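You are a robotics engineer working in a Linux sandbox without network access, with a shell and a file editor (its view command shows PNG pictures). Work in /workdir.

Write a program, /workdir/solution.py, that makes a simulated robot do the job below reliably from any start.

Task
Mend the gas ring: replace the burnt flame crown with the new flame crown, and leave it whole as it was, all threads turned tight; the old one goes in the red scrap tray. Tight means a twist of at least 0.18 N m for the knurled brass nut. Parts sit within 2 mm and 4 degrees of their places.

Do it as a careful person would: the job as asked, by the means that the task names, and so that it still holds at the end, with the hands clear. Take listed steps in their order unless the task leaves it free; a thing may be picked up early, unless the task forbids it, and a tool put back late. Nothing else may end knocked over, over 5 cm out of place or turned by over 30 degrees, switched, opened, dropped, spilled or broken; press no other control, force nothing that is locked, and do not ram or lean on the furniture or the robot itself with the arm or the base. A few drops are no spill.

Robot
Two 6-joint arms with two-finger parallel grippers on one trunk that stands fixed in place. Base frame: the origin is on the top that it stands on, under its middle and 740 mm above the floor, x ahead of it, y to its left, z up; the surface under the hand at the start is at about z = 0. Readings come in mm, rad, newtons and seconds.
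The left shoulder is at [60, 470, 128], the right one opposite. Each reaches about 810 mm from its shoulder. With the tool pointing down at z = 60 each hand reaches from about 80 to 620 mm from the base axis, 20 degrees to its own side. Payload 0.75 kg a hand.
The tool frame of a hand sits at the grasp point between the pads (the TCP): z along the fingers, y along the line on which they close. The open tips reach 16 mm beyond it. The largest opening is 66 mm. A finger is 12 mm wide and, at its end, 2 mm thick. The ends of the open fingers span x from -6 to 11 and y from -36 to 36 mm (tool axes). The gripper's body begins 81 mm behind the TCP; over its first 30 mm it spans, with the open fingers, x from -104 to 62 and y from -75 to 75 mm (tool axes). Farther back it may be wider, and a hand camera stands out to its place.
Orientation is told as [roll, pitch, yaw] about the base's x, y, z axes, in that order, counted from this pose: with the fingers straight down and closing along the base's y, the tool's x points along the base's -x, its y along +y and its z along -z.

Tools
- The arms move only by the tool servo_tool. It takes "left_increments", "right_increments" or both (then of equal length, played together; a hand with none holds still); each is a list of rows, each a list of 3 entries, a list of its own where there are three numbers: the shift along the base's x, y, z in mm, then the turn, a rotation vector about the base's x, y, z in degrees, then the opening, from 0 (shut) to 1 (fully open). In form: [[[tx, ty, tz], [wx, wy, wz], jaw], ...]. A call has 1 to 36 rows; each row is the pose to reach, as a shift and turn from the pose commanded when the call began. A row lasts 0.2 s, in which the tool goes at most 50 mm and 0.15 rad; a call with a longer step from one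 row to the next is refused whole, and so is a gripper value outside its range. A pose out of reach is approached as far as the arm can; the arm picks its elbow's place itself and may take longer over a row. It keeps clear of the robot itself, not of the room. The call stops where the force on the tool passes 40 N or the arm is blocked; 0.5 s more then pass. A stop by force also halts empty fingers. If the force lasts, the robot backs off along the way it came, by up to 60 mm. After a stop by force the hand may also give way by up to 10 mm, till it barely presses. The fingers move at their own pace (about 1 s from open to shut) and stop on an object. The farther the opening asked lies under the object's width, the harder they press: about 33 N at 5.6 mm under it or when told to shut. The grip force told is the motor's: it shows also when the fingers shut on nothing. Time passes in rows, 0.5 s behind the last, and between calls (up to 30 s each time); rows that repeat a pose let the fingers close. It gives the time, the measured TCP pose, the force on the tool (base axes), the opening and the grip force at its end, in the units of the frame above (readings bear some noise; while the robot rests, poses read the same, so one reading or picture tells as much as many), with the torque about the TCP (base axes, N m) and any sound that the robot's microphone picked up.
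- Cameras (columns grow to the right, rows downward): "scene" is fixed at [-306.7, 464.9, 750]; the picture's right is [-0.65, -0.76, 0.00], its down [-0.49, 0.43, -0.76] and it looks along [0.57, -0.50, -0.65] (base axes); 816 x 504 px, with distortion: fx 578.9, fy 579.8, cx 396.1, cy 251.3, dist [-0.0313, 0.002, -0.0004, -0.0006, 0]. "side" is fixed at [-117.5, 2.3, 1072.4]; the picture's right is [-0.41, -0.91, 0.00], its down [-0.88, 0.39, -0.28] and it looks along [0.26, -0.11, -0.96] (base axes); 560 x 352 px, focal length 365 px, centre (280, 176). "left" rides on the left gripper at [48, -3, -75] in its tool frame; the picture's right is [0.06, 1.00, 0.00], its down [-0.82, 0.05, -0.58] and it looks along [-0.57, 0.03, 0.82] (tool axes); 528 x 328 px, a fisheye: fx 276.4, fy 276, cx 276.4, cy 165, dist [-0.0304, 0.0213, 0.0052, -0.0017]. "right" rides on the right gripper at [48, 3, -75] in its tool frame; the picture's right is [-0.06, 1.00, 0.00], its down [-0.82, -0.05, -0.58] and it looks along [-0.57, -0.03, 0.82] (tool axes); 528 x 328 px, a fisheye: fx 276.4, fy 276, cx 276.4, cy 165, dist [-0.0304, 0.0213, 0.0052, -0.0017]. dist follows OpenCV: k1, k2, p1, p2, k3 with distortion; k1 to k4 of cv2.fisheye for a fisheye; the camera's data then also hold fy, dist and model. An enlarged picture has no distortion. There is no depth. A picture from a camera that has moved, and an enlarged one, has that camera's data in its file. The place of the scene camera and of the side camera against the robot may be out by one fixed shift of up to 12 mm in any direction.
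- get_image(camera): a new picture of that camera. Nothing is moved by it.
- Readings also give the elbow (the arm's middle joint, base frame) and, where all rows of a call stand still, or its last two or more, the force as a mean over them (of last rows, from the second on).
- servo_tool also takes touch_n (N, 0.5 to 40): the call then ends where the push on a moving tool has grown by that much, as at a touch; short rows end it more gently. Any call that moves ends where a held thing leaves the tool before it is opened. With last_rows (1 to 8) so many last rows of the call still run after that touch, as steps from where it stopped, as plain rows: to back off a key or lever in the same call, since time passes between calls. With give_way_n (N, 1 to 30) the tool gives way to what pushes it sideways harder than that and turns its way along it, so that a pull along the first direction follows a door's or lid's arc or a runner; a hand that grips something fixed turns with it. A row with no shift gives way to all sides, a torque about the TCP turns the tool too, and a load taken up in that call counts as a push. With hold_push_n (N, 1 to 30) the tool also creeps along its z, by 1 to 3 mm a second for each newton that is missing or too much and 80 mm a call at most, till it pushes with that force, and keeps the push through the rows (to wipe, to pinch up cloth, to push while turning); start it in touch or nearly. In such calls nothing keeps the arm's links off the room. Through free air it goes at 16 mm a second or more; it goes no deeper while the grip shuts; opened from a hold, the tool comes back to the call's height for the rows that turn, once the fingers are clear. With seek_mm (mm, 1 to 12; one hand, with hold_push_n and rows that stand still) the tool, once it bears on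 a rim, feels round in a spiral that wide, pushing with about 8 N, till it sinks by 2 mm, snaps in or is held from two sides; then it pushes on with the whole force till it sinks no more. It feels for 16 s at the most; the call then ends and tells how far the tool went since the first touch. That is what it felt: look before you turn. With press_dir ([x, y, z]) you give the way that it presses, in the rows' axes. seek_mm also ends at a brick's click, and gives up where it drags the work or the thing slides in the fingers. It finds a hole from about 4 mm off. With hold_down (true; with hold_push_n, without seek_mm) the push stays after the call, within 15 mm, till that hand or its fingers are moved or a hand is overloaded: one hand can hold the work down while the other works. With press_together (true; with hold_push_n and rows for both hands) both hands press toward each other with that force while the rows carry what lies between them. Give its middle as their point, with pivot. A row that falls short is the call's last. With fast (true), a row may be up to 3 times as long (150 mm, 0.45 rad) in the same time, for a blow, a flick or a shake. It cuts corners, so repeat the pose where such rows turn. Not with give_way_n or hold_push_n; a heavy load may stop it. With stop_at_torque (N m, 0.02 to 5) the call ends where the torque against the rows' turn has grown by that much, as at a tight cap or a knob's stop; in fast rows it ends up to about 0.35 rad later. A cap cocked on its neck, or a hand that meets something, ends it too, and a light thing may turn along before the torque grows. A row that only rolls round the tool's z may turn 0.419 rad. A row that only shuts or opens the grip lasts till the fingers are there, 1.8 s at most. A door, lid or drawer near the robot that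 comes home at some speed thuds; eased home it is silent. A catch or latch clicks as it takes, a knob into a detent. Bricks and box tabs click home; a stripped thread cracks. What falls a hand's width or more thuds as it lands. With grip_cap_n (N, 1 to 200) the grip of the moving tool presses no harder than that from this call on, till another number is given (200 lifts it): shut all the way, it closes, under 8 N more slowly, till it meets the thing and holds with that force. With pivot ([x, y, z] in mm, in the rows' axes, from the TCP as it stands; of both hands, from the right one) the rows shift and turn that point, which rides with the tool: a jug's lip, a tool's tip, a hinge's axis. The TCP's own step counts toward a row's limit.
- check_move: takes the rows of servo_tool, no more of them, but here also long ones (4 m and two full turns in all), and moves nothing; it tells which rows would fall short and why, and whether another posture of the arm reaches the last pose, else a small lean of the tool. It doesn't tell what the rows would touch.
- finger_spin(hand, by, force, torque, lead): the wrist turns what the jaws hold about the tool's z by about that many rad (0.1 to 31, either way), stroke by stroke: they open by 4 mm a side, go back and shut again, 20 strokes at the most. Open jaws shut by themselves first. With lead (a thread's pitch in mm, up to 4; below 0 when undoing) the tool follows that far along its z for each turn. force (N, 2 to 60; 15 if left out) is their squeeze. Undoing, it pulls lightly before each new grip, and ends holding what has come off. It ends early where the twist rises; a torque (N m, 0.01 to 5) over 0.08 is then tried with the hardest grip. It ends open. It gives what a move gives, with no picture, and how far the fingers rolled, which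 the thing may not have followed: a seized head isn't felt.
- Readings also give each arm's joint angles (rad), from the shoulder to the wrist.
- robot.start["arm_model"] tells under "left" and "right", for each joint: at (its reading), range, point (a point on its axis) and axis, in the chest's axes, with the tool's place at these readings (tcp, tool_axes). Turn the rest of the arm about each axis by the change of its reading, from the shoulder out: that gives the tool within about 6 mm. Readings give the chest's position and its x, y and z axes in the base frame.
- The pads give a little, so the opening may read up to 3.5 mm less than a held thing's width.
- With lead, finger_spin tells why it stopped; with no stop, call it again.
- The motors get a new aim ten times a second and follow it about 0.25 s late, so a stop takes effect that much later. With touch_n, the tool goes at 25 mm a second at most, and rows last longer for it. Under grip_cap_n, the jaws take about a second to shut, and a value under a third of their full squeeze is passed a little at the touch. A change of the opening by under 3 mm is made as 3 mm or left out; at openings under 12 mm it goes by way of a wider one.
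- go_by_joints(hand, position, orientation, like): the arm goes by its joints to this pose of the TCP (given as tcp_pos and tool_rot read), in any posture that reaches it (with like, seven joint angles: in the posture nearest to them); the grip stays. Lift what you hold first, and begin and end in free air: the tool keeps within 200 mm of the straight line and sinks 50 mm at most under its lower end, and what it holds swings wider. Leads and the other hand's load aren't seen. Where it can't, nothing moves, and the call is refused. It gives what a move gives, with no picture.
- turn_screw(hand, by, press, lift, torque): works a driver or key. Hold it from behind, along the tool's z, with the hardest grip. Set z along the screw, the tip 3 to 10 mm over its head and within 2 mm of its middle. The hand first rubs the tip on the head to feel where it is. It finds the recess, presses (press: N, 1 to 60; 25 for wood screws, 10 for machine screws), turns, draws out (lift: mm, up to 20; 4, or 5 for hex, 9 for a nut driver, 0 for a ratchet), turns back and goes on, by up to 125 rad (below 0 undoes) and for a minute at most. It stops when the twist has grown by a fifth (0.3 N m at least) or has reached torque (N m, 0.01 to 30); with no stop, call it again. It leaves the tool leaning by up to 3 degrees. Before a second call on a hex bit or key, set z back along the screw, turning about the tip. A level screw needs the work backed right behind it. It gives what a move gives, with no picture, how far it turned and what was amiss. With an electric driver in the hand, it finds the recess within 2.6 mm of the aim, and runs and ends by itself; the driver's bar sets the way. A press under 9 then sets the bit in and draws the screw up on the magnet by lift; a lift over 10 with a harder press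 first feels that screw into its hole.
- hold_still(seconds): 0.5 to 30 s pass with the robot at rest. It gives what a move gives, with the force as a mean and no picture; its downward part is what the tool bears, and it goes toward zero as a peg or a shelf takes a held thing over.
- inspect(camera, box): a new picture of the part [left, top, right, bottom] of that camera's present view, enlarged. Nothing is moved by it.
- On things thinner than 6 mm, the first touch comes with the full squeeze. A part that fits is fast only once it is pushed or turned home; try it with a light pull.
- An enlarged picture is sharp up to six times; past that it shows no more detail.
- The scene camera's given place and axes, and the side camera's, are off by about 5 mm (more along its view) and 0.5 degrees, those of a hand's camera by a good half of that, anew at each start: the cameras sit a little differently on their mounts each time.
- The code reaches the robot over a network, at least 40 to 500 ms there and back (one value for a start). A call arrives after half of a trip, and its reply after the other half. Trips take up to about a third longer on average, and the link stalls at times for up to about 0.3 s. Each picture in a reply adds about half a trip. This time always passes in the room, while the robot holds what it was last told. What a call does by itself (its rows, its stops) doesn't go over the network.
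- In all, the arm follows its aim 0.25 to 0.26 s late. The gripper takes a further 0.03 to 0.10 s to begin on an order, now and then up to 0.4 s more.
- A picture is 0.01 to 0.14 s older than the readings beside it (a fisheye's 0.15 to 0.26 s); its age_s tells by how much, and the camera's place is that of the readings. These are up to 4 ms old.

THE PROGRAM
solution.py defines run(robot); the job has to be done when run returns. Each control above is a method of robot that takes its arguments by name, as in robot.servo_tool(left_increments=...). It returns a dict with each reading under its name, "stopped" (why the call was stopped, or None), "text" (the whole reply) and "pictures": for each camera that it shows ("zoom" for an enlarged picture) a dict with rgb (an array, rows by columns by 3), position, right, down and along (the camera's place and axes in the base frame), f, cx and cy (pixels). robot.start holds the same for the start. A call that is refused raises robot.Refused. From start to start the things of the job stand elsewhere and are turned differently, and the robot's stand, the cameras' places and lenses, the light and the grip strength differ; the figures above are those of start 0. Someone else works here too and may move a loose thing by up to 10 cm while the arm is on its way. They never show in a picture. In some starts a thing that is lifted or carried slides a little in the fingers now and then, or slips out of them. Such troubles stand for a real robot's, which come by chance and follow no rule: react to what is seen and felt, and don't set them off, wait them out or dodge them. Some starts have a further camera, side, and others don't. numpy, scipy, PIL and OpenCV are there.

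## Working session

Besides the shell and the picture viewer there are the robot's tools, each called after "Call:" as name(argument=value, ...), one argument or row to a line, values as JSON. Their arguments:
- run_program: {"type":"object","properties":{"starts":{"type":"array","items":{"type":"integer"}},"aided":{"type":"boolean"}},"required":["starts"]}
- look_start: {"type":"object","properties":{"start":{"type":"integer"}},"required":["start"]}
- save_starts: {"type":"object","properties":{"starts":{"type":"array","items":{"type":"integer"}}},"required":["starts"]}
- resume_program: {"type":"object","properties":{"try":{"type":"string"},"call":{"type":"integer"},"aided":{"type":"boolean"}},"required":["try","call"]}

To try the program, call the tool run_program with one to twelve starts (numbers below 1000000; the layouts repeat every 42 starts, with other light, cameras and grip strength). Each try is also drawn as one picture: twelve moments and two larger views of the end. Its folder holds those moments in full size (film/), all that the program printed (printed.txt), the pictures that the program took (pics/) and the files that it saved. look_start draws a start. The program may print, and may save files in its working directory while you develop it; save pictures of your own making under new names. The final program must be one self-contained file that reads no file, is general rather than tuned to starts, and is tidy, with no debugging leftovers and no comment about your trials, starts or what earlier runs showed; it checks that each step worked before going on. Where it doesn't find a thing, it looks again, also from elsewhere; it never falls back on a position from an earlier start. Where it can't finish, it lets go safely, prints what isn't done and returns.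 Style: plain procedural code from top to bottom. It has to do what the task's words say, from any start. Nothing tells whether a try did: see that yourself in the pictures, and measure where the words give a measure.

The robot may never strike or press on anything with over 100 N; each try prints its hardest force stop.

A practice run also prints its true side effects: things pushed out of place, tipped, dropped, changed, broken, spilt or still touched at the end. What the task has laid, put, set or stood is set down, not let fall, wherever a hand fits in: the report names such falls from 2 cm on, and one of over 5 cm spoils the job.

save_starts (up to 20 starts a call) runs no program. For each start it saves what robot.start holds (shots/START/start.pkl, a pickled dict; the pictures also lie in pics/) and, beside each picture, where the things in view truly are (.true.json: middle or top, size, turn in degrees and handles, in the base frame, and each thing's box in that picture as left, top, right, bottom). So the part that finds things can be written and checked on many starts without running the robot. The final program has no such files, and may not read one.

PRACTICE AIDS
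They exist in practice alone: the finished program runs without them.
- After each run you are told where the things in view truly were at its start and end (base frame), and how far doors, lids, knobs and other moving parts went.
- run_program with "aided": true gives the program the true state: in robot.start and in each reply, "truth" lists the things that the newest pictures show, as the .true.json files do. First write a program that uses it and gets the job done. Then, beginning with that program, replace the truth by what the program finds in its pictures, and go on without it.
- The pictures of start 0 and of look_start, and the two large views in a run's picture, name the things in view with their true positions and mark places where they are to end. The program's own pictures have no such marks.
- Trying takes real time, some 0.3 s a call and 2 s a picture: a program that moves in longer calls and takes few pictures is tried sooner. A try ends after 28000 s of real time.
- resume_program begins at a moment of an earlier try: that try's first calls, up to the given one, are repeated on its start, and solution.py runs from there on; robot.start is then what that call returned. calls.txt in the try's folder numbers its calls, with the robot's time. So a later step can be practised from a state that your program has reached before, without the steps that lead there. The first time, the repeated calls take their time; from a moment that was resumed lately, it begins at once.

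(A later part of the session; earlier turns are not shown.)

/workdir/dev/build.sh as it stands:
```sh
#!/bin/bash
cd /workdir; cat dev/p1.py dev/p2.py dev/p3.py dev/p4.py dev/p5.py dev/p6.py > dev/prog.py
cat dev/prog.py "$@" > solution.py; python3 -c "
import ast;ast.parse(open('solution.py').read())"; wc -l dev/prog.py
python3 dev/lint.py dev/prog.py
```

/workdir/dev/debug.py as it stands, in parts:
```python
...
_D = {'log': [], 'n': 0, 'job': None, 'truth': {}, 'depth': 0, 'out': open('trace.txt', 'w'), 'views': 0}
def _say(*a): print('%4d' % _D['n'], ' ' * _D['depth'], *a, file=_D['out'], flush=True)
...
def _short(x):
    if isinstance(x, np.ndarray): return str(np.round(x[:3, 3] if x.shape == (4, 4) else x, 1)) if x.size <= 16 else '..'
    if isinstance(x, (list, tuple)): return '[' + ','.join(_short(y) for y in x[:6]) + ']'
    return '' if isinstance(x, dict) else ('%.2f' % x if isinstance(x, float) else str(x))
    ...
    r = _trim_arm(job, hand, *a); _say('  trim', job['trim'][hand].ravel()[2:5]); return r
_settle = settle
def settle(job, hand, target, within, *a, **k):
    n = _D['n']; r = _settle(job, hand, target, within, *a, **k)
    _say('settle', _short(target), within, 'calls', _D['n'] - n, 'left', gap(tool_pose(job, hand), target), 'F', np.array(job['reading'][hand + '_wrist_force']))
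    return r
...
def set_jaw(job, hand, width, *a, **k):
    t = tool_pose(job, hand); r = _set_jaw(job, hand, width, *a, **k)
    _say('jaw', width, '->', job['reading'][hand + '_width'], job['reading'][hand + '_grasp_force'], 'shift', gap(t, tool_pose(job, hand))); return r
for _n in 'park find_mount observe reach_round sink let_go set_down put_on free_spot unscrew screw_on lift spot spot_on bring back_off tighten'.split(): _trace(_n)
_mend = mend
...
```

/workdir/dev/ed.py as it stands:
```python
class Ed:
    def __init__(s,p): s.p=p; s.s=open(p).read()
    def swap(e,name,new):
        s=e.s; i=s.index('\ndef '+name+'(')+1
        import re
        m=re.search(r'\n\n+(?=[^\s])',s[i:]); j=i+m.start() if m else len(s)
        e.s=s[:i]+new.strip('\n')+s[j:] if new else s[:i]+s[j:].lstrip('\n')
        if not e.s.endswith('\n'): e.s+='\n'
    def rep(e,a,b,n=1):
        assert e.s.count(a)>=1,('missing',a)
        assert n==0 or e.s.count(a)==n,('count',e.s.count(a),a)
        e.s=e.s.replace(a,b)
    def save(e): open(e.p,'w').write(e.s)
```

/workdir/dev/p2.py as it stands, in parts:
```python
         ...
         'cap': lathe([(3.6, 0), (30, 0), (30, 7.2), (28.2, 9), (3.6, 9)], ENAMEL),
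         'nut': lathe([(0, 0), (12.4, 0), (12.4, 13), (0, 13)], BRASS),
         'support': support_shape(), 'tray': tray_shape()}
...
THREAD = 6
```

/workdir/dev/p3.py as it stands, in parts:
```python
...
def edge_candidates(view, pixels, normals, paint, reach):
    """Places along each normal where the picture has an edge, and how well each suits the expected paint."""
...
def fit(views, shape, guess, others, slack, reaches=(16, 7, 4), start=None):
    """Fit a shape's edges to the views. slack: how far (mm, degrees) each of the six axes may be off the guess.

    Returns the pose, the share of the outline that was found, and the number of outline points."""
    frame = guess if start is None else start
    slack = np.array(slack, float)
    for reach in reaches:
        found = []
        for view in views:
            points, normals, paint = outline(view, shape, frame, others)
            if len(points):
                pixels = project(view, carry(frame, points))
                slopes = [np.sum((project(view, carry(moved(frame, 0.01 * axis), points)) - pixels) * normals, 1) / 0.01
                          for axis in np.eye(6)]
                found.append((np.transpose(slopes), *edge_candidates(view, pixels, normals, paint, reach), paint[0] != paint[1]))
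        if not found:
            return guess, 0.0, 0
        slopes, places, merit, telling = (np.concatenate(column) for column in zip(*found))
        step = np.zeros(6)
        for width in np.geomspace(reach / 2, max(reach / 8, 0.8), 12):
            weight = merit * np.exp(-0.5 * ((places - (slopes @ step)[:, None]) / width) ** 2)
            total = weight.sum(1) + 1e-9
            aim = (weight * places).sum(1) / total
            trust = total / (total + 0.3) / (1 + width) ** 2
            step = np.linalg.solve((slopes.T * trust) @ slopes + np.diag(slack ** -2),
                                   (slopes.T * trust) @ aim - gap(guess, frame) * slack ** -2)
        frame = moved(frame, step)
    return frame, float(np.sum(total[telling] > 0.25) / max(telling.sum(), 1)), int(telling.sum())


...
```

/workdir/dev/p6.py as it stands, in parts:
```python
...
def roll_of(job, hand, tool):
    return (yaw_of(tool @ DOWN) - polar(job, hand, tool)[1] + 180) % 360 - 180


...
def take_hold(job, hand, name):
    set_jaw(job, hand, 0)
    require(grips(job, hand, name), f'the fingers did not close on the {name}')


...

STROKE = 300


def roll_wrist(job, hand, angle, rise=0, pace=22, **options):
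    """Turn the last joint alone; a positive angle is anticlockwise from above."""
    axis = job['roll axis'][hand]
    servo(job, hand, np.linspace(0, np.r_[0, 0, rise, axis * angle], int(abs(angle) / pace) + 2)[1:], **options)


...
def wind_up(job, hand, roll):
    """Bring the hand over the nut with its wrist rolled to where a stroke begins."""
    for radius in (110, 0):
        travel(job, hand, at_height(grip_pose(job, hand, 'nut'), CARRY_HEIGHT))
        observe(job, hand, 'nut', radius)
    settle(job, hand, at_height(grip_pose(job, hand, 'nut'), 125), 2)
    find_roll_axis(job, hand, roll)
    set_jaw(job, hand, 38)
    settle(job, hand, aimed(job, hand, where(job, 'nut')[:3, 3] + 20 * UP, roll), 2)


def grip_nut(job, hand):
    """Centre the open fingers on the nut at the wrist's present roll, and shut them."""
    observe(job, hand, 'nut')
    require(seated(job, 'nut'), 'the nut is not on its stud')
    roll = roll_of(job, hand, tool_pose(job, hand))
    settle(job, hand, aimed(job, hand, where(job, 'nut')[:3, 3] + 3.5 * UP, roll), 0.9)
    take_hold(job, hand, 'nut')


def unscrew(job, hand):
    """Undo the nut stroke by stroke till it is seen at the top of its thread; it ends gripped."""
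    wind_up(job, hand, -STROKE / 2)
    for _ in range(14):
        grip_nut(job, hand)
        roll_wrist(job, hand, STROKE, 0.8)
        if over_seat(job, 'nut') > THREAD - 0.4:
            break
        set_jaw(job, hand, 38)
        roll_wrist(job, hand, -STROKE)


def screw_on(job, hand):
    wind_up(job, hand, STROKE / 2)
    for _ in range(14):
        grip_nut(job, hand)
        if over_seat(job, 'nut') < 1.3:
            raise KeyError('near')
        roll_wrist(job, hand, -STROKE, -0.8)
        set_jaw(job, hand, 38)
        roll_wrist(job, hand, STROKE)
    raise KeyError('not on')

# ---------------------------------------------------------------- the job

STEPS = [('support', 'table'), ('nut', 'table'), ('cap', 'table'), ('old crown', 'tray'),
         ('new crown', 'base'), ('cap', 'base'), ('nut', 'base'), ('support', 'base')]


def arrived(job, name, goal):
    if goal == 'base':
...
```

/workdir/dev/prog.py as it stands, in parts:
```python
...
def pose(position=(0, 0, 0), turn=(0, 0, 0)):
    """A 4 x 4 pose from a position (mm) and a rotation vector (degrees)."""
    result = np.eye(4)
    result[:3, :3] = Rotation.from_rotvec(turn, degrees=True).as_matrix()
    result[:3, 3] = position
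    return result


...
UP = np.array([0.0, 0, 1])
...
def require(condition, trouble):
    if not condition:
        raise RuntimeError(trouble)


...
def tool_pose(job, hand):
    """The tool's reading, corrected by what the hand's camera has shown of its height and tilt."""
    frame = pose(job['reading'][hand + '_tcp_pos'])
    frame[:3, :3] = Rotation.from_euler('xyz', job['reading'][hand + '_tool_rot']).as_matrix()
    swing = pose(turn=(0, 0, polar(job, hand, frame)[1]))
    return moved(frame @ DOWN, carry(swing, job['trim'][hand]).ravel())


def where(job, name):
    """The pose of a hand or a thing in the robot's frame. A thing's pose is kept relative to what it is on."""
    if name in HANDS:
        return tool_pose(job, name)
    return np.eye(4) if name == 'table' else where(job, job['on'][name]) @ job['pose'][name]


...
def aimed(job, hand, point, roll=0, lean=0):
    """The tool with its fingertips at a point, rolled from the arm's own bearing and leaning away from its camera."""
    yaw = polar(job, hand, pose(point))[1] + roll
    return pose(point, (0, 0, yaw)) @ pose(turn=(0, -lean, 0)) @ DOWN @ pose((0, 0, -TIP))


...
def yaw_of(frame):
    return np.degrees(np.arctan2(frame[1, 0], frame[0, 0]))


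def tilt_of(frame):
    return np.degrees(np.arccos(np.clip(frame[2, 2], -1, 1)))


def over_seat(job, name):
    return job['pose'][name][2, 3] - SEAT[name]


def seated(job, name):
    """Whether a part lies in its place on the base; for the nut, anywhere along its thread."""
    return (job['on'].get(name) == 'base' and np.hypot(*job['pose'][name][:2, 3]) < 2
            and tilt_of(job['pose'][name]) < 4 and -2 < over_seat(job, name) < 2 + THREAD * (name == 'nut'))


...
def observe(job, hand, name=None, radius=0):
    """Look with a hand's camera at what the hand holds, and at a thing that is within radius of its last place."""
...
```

View /tmp/m.png

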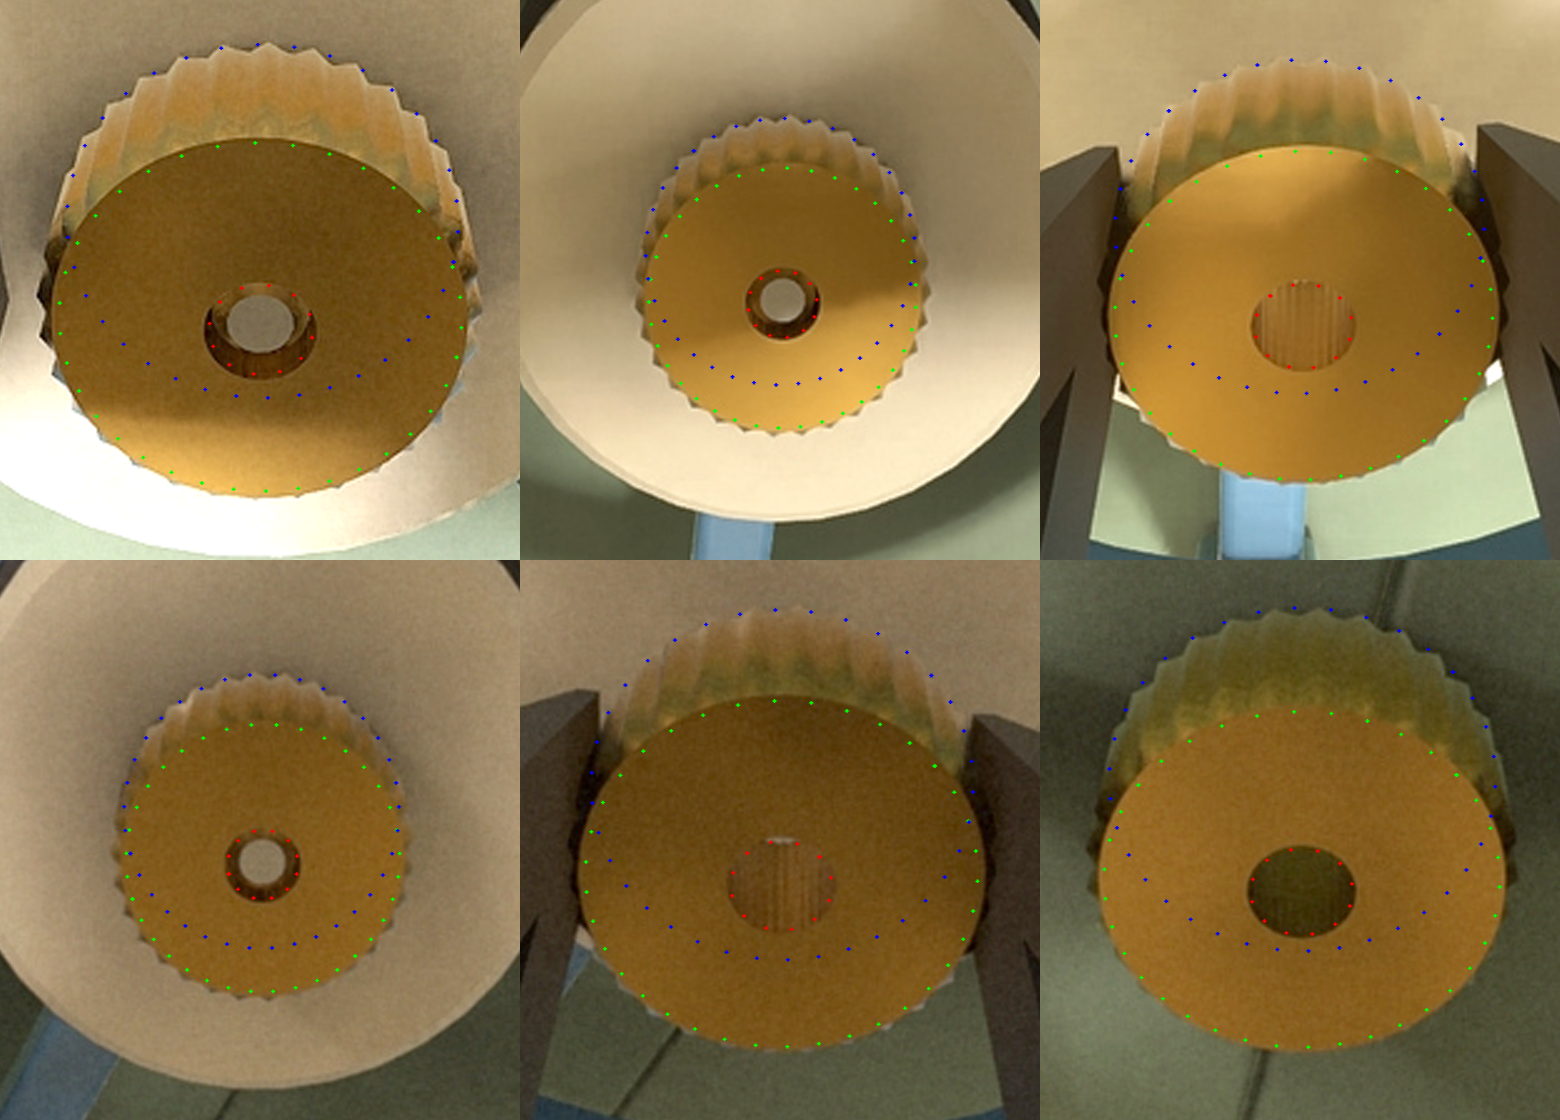

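```bash
cd /workdir; export OPENBLAS_NUM_THREADS=1; cat > /tmp/e.py <<'EOF'
import sys; sys.path.insert(0,'dev')
from ed import Ed
e=Ed('dev/p2.py')
e.rep("[(0, 0), (12.4, 0), (12.4, 13), (0, 13)]","[(3.3, 0), (12.5, 0), (12.4, 13), (3.3, 13)]")
e.save()
e=Ed('dev/p3.py')
e.rep("""                found.append((np.transpose(slopes), *edge_candidates(view, pixels, normals, paint, reach), paint[0] != paint[1]))
""","""                places, merit = edge_candidates(view, pixels, normals, paint, reach)
                found.append((np.transpose(slopes), places, merit, paint[0] != paint[1]))
""")
e.save()
e=Ed('dev/p6.py')
e.rep("STROKE = 300\n","STROKE = 300\nCLEAR_OF_NUT = 38\nTIGHT = 0.18\n")
e.swap('grip_nut','''
def grip_nut(job, hand, aside=0):
    """Centre the open fingers on the nut at the wrist's present roll, and shut them."""
    observe(job, hand, 'nut')
    require(seated(job, 'nut'), 'the nut is not on its stud')
    roll = roll_of(job, hand, tool_pose(job, hand))
    settle(job, hand, aimed(job, hand, where(job, 'nut')[:3, 3] + 3.2 * UP, roll) @ pose((-aside, 0, 0)), 0.9)
    take_hold(job, hand, 'nut')


def twist_steps(job, hand, angle, count):
    """Roll in short steps while the fingers keep their hold: the torque (N m) against each step."""
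    twists = []
    while len(twists) < count and job['reading'][hand + '_width'] > 23:
        roll_wrist(job, hand, angle)
        twists.append(np.sign(angle) * np.dot(job['reading'][hand + '_moment'], tool_pose(job, hand)[:3, 2]))
    return twists


def wrench(job, hand, sense):
    """A short, hard turn with the nut in the middle of the pads: the twist it bore, less the wrist's friction."""
    friction = np.mean(twist_steps(job, hand, 1.5 * sense, 4))
    grip_nut(job, hand, 1.5)
    twists = twist_steps(job, hand, 2.5 * sense, 13)
    set_jaw(job, hand, CLEAR_OF_NUT)
    return np.convolve(twists + [0], np.ones(3) / 3).max() - friction
''')
e.swap('unscrew','''
def unscrew(job, hand):
    """Undo the nut stroke by stroke till it is seen at the top of its thread; it ends gripped."""
    wind_up(job, hand, -STROKE / 2)
    if over_seat(job, 'nut') < 1.5:
        wrench(job, hand, 1)
    for _ in range(12):
        roll_wrist(job, hand, -STROKE / 2 - roll_of(job, hand, tool_pose(job, hand)))
        grip_nut(job, hand)
        roll_wrist(job, hand, STROKE, 0.8)
        if over_seat(job, 'nut') > THREAD - 0.4:
            return
        set_jaw(job, hand, CLEAR_OF_NUT)
    require(over_seat(job, 'nut') > THREAD - 1.5, 'the nut does not come loose')
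    grip_nut(job, hand)


def tighten(job, hand):
    """Wrench the seated nut with fresh grips till it has borne clearly more than the twist that is asked."""
    twists = []
    while len(twists) < 7 and sum(twist > TIGHT + 0.03 for twist in twists) < 3:
        twists.append(wrench(job, hand, -1))
    require(sorted(twists)[-2] > TIGHT, f'the nut bore only {max(twists):.2f} N m')
''')
e.swap('screw_on','''
def screw_on(job, hand):
    """Run the nut down stroke by stroke till it is felt and seen on the cap, and tighten it."""
    wind_up(job, hand, STROKE / 2)
    for _ in range(16):
        grip_nut(job, hand)
        roll_wrist(job, hand, -STROKE, -0.8, 22 if over_seat(job, 'nut') > 2 else 9, stop_at_torque=0.12)
        stopped = job['reading']['stopped']
        set_jaw(job, hand, CLEAR_OF_NUT)
        if not stopped:
            roll_wrist(job, hand, STROKE)
            continue
        wind_up(job, hand, STROKE / 2)
        observe(job, hand, 'nut')
        if over_seat(job, 'nut') < 1.2:
            return tighten(job, hand)
    require(False, 'the nut does not run down its thread')
''')
e.rep("set_jaw(job, hand, 38)","set_jaw(job, hand, CLEAR_OF_NUT)")
e.save()
e=Ed('dev/debug.py')
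e.rep("back_off tighten'","back_off tighten wrench twist_steps'")
e.rep("for y in x[:6]","for y in x[:14]")
e.rep("_settle = settle\n","""_see_part = see_part
def see_part(job, views, name):
    _see_part(job, views, name); P = job['pose'][name]; _say('  part', name, P[:3, 3], 'tilt %.1f yaw %.1f' % (tilt_of(P), yaw_of(P)), seated(job, name), _D['truth'].get(name))
_settle = settle
""")
e.save()
EOF
python3 /tmp/e.py; dev/build.sh dev/debug.py
```

```text
1034 dev/prog.py
unused: ['run'] long lines: []
```

Call:
run_program(
  starts=[1,2,8,14,19,20],
  aided=true,
)

```text
start 1: the program ran to its end; ended at 494 s after 360 calls; force stops 1, the hardest at 40 N; side effects: none; picture: runs/022_start1/film.png
truly, at the start (base frame, mm): cast iron gas ring middle [280.0, -131.0, 41.0], turned -98.0 degrees; new flame crown middle [109.0, 45.0, 7.0], turned 32.0 degrees; enamel burner cap middle [286.0, -91.0, 65.0], turned -98.0 degrees; pan support middle [286.0, -91.0, 75.0], turned -98.0 degrees; knurled brass nut middle [286.0, -91.0, 76.0], turned -98.0 degrees; burnt flame crown middle [286.0, -91.0, 53.0], turned -98.0 degrees; scrap top [260.0, -417.0, 4.0], turned -100.0 degrees; short mould end middle [310.0, 582.0, 35.0], turned 0.0 degrees; red scrap tray middle [260.0, -417.0, 13.0], turned -100.0 degrees; short mould end middle [310.0, 638.0, 35.0], turned 0.0 degrees; draining block middle [310.0, 610.0, 10.0], turned -90.0 degrees; leaflet middle [532.0, -10.0, 133.0], turned -93.0 degrees
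truly, at the end (base frame, mm): cast iron gas ring middle [279.0, -134.0, 41.0], turned -97.0 degrees; new flame crown middle [109.0, 45.0, 7.0], turned 32.0 degrees; enamel burner cap middle [176.0, -317.0, 5.0], turned -93.0 degrees; pan support middle [103.0, -203.0, 19.0], turned -95.0 degrees; knurled brass nut middle [334.0, -279.0, 7.0], turned -69.0 degrees; scrap top [260.0, -417.0, 4.0], turned -100.0 degrees; leaflet middle [532.0, -10.0, 133.0], turned -93.0 degrees; short mould end middle [310.0, 582.0, 35.0], turned 0.0 degrees; red scrap tray middle [260.0, -417.0, 13.0], turned -100.0 degrees; draining block middle [310.0, 610.0, 10.0], turned -90.0 degrees; short mould end middle [310.0, 638.0, 35.0], turned 0.0 degrees
Bringing the old crown to the tray: the old crown is not where it was.
Bringing the old crown to the tray: the hand met something.
Bringing the old crown to the tray: stopped in row 3 (right hand): the force on the tool passed its limit at 40 N (the readings are from after the stop); the commanded pose is now the measured one.
Bringing the old crown to the tray: the hand met something.
Bringing the old crown to the tray: the old crown is not where it was.
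calls 360 cpu 31

start 2: the program ran to its end; ended at 522 s after 401 calls; force stops 0; side effects: none; picture: runs/022_start2/film.png
truly, at the start (base frame, mm): cast iron gas ring middle [261.0, -66.0, 41.0], turned -98.0 degrees; new flame crown middle [176.0, 185.0, 7.0], turned -41.0 degrees; enamel burner cap middle [267.0, -26.0, 65.0], turned -98.0 degrees; pan support middle [267.0, -26.0, 75.0], turned -98.0 degrees; knurled brass nut middle [267.0, -26.0, 76.0], turned -98.0 degrees; burnt flame crown middle [267.0, -26.0, 53.0], turned -98.0 degrees; scrap top [491.0, -404.0, 4.0], turned -62.0 degrees; leaflet middle [559.0, 15.0, 133.0], turned -82.0 degrees; red scrap tray middle [491.0, -404.0, 13.0], turned -62.0 degrees
truly, at the end (base frame, mm): cast iron gas ring middle [259.0, -73.0, 41.0], turned -96.0 degrees; new flame crown middle [176.0, 185.0, 7.0], turned -41.0 degrees; enamel burner cap middle [271.0, -262.0, 5.0], turned -107.0 degrees; pan support middle [88.0, -161.0, 19.0], turned -97.0 degrees; knurled brass nut middle [332.0, -198.0, 7.0], turned -140.0 degrees; burnt flame crown middle [491.0, -405.0, 11.0], turned -152.0 degrees; scrap top [491.0, -404.0, 4.0], turned -62.0 degrees; leaflet middle [559.0, 15.0, 133.0], turned -82.0 degrees; short mould end middle [360.0, 582.0, 35.0], turned 0.0 degrees; draining block middle [360.0, 610.0, 10.0], turned -90.0 degrees; short mould end middle [360.0, 638.0, 35.0], turned 0.0 degrees
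Bringing the old crown to the tray: the old crown is not where it was.
Bringing the old crown to the tray: the old crown is not where it was.
Bringing the old crown to the tray: the hand met something.
Bringing the old crown to the tray: the hand met something.
Bringing the old crown to the tray: the old crown is not where it was.
calls 401 cpu 33

start 8: the program ran to its end; ended at 550 s after 434 calls; force stops 0; side effects: gr base is still touched; picture: runs/022_start8/film.png
truly, at the start (base frame, mm): cast iron gas ring middle [218.0, -65.0, 41.0], turned -44.0 degrees; new flame crown middle [324.0, 211.0, 7.0], turned 53.0 degrees; enamel burner cap middle [189.0, -37.0, 65.0], turned -44.0 degrees; pan support middle [189.0, -37.0, 75.0], turned -44.0 degrees; knurled brass nut middle [189.0, -37.0, 76.0], turned -44.0 degrees; burnt flame crown middle [189.0, -37.0, 53.0], turned -44.0 degrees; scrap top [292.0, -403.0, 4.0], turned -85.0 degrees; leaflet middle [569.0, -122.0, 133.0], turned -99.0 degrees; red scrap tray middle [292.0, -403.0, 13.0], turned -85.0 degrees
truly, at the end (base frame, mm): cast iron gas ring middle [218.0, -66.0, 41.0], turned -44.0 degrees; new flame crown middle [324.0, 211.0, 7.0], turned 53.0 degrees; enamel burner cap middle [292.0, -245.0, 5.0], turned -75.0 degrees; pan support middle [68.0, -216.0, 19.0], turned -43.0 degrees; knurled brass nut middle [214.0, -215.0, 7.0], turned 167.0 degrees; burnt flame crown middle [296.0, -399.0, 11.0], turned -100.0 degrees; scrap top [292.0, -403.0, 4.0], turned -85.0 degrees; short mould end middle [360.0, 582.0, 35.0], turned 0.0 degrees; draining block middle [360.0, 610.0, 10.0], turned -90.0 degrees; short mould end middle [360.0, 638.0, 35.0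], turned 0.0 degrees; red scrap tray middle [292.0, -403.0, 13.0], turned -85.0 degrees; leaflet middle [569.0, -122.0, 133.0], turned -99.0 degrees
Bringing the old crown to the tray: the old crown is not where it was.
Bringing the old crown to the tray: the fingers did not close on the old crown.
Bringing the old crown to the tray: the fingers did not close on the old crown.
Bringing the old crown to the tray: the fingers did not close on the old crown.
Bringing the old crown to the tray: the fingers did not close on the old crown.
calls 434 cpu 38

start 14: the program ran to its end; ended at 664 s after 398 calls; force stops 0; side effects: none; picture: runs/022_start14/film.png
truly, at the start (base frame, mm): cast iron gas ring middle [277.0, -18.0, 41.0], turned -68.0 degrees; new flame crown middle [196.0, 410.0, 7.0], turned 12.0 degrees; enamel burner cap middle [262.0, 19.0, 65.0], turned -68.0 degrees; pan support middle [262.0, 19.0, 75.0], turned -68.0 degrees; knurled brass nut middle [262.0, 19.0, 76.0], turned -68.0 degrees; burnt flame crown middle [262.0, 19.0, 53.0], turned -68.0 degrees; scrap top [241.0, -357.0, 4.0], turned -107.0 degrees; leaflet middle [561.0, -92.0, 133.0], turned -79.0 degrees; red scrap tray middle [241.0, -357.0, 13.0], turned -107.0 degrees; short mould end middle [360.0, 532.0, 35.0], turned 0.0 degrees
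truly, at the end (base frame, mm): cast iron gas ring middle [277.0, -18.0, 41.0], turned -68.0 degrees; new flame crown middle [196.0, 410.0, 7.0], turned 12.0 degrees; enamel burner cap middle [173.0, 177.0, 5.0], turned -68.0 degrees; pan support middle [324.0, 224.0, 19.0], turned -69.0 degrees; knurled brass nut middle [114.0, 118.0, 7.0], turned 17.0 degrees; burnt flame crown middle [251.0, -355.0, 11.0], turned -107.0 degrees; scrap top [242.0, -358.0, 4.0], turned -107.0 degrees; short mould end middle [360.0, 532.0, 35.0], turned 0.0 degrees; leaflet middle [561.0, -92.0, 133.0], turned -79.0 degrees; short mould end middle [360.0, 588.0, 35.0], turned 0.0 degrees; draining block middle [360.0, 560.0, 10.0], turned -90.0 degrees; red scrap tray middle [242.0, -358.0, 13.0], turned -107.0 degrees
Bringing the old crown to the tray: the old crown is not where it was.
Bringing the old crown to the tray: the old crown is not where it was.
Bringing the old crown to the tray: the old crown is not where it was.
Bringing the old crown to the tray: the old crown is not where it was.
Bringing the old crown to the tray: the old crown is not where it was.
calls 398 cpu 37

start 19: the program ran to its end; ended at 1360 s after 899 calls; force stops 0; side effects: none; picture: runs/022_start19/film.png
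truly, at the start (base frame, mm): cast iron gas ring middle [313.0, -99.0, 41.0], turned -119.0 degrees; new flame crown middle [275.0, 178.0, 7.0], turned 151.0 degrees; enamel burner cap middle [333.0, -64.0, 65.0], turned -119.0 degrees; pan support middle [333.0, -64.0, 75.0], turned -119.0 degrees; knurled brass nut middle [333.0, -64.0, 76.0], turned -119.0 degrees; burnt flame crown middle [333.0, -64.0, 53.0], turned -119.0 degrees; scrap top [295.0, -396.0, 4.0], turned -60.0 degrees; red scrap tray middle [295.0, -396.0, 13.0], turned -60.0 degrees; leaflet middle [586.0, -155.0, 133.0], turned -88.0 degrees
truly, at the end (base frame, mm): cast iron gas ring middle [312.0, -101.0, 41.0], turned -119.0 degrees; new flame crown middle [332.0, -66.0, 53.0], turned 151.0 degrees; enamel burner cap middle [332.0, -66.0, 64.0], turned -118.0 degrees; pan support middle [331.0, -65.0, 75.0], turned 151.0 degrees; knurled brass nut middle [332.0, -66.0, 75.0], turned -41.0 degrees; burnt flame crown middle [297.0, -397.0, 11.0], turned -164.0 degrees; scrap top [295.0, -396.0, 4.0], turned -60.0 degrees; red scrap tray middle [295.0, -396.0, 13.0], turned -60.0 degrees; short mould end middle [360.0, 532.0, 35.0], turned 0.0 degrees; short mould end middle [360.0, 588.0, 35.0], turned 0.0 degrees; draining block middle [360.0, 560.0, 10.0], turned -90.0 degrees; leaflet middle [586.0, -155.0, 133.0], turned -88.0 degrees
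Bringing the new crown to the base: the hand met something.
Bringing the support to the base: the support slipped out of the fingers.
calls 899 cpu 78

start 20: the program ran to its end; ended at 575 s after 389 calls; force stops 0; side effects: none; picture: runs/022_start20/film.png
truly, at the start (base frame, mm): cast iron gas ring middle [245.0, 15.0, 41.0], turned -70.0 degrees; new flame crown middle [212.0, 215.0, 7.0], turned 171.0 degrees; enamel burner cap middle [231.0, 53.0, 65.0], turned -70.0 degrees; pan support middle [231.0, 53.0, 75.0], turned -70.0 degrees; knurled brass nut middle [231.0, 53.0, 76.0], turned -70.0 degrees; burnt flame crown middle [231.0, 53.0, 53.0], turned -70.0 degrees; scrap top [323.0, -348.0, 4.0], turned -107.0 degrees; red scrap tray middle [323.0, -348.0, 13.0], turned -107.0 degrees; leaflet middle [575.0, -7.0, 133.0], turned -91.0 degrees
truly, at the end (base frame, mm): cast iron gas ring middle [245.0, 16.0, 41.0], turned -70.0 degrees; new flame crown middle [212.0, 215.0, 7.0], turned 171.0 degrees; enamel burner cap middle [261.0, 290.0, 5.0], turned -34.0 degrees; pan support middle [57.0, 188.0, 19.0], turned -67.0 degrees; knurled brass nut middle [312.0, 212.0, 7.0], turned 62.0 degrees; burnt flame crown middle [326.0, -347.0, 11.0], turned -121.0 degrees; scrap top [323.0, -348.0, 4.0], turned -107.0 degrees; leaflet middle [575.0, -7.0, 133.0], turned -91.0 degrees; short mould end middle [360.0, 582.0, 35.0], turned 0.0 degrees; draining block middle [360.0, 610.0, 10.0], turned -90.0 degrees; short mould end middle [360.0, 638.0, 35.0], turned 0.0 degrees; red scrap tray middle [323.0, -348.0, 13.0], turned -107.0 degrees
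Bringing the old crown to the tray: the old crown is not where it was.
Bringing the old crown to the tray: the old crown is not where it was.
Bringing the old crown to the tray: the old crown is not where it was.
Bringing the old crown to the tray: the old crown is not where it was.
Bringing the old crown to the tray: the old crown is not where it was.
calls 389 cpu 36
```

```bash
cd /workdir; ls; ls dev runs | head -120; wc -l dev/p?.py
```

```text
dev
pics
runs
shots
solution.py
start0
dev:
an1.py
base.py
build.sh
bundle.py
debug.py
ed.py
exp1.py
exp2.py
exp3.py
exp4.py
exp5.py
fit1.py
fit2.py
fit3.py
fit3.txt
fit4.py
fit5.py
fit6.py
g6.pkl
geo.py
gf.json
lg.py
lint.py
m1.png
mkresume.py
mont.py
obs3.pkl
obs4.pkl
old
p1.py
p2.py
p3.py
p4.py
p5.py
p6.py
plot.py
prog.py
r.py
s.py
steps.py
sum.sh
t.py
table.py
tspot.py
vis.py

runs:
003_start1
004_start0
005_start0
005_start6
006_start6
007_start6
008_start18
008_start5
008_start8
009_start11
009_start12
009_start14
009_start17
009_start20
009_start24
009_start5
009_start7
010_start0
010_start3
010_start9
011_start0
012_start0
013_start0
014_start0
015_start0
016_start0
016_start29
016_start3
017_start0
017_start16
017_start29
017_start3
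018_start1
018_start10
018_start13
018_start14
018_start15
018_start17
018_start19
018_start2
018_start26
018_start4
018_start7
018_start8
019_start0
019_start1
019_start15
019_start16
020_start0
021_start0
022_start1
022_start14
022_start19
022_start2
022_start20
022_start8
   86 dev/p1.py
   56 dev/p2.py
  184 dev/p3.py
  163 dev/p4.py
  198 dev/p5.py
  347 dev/p6.py
 1034 total
```

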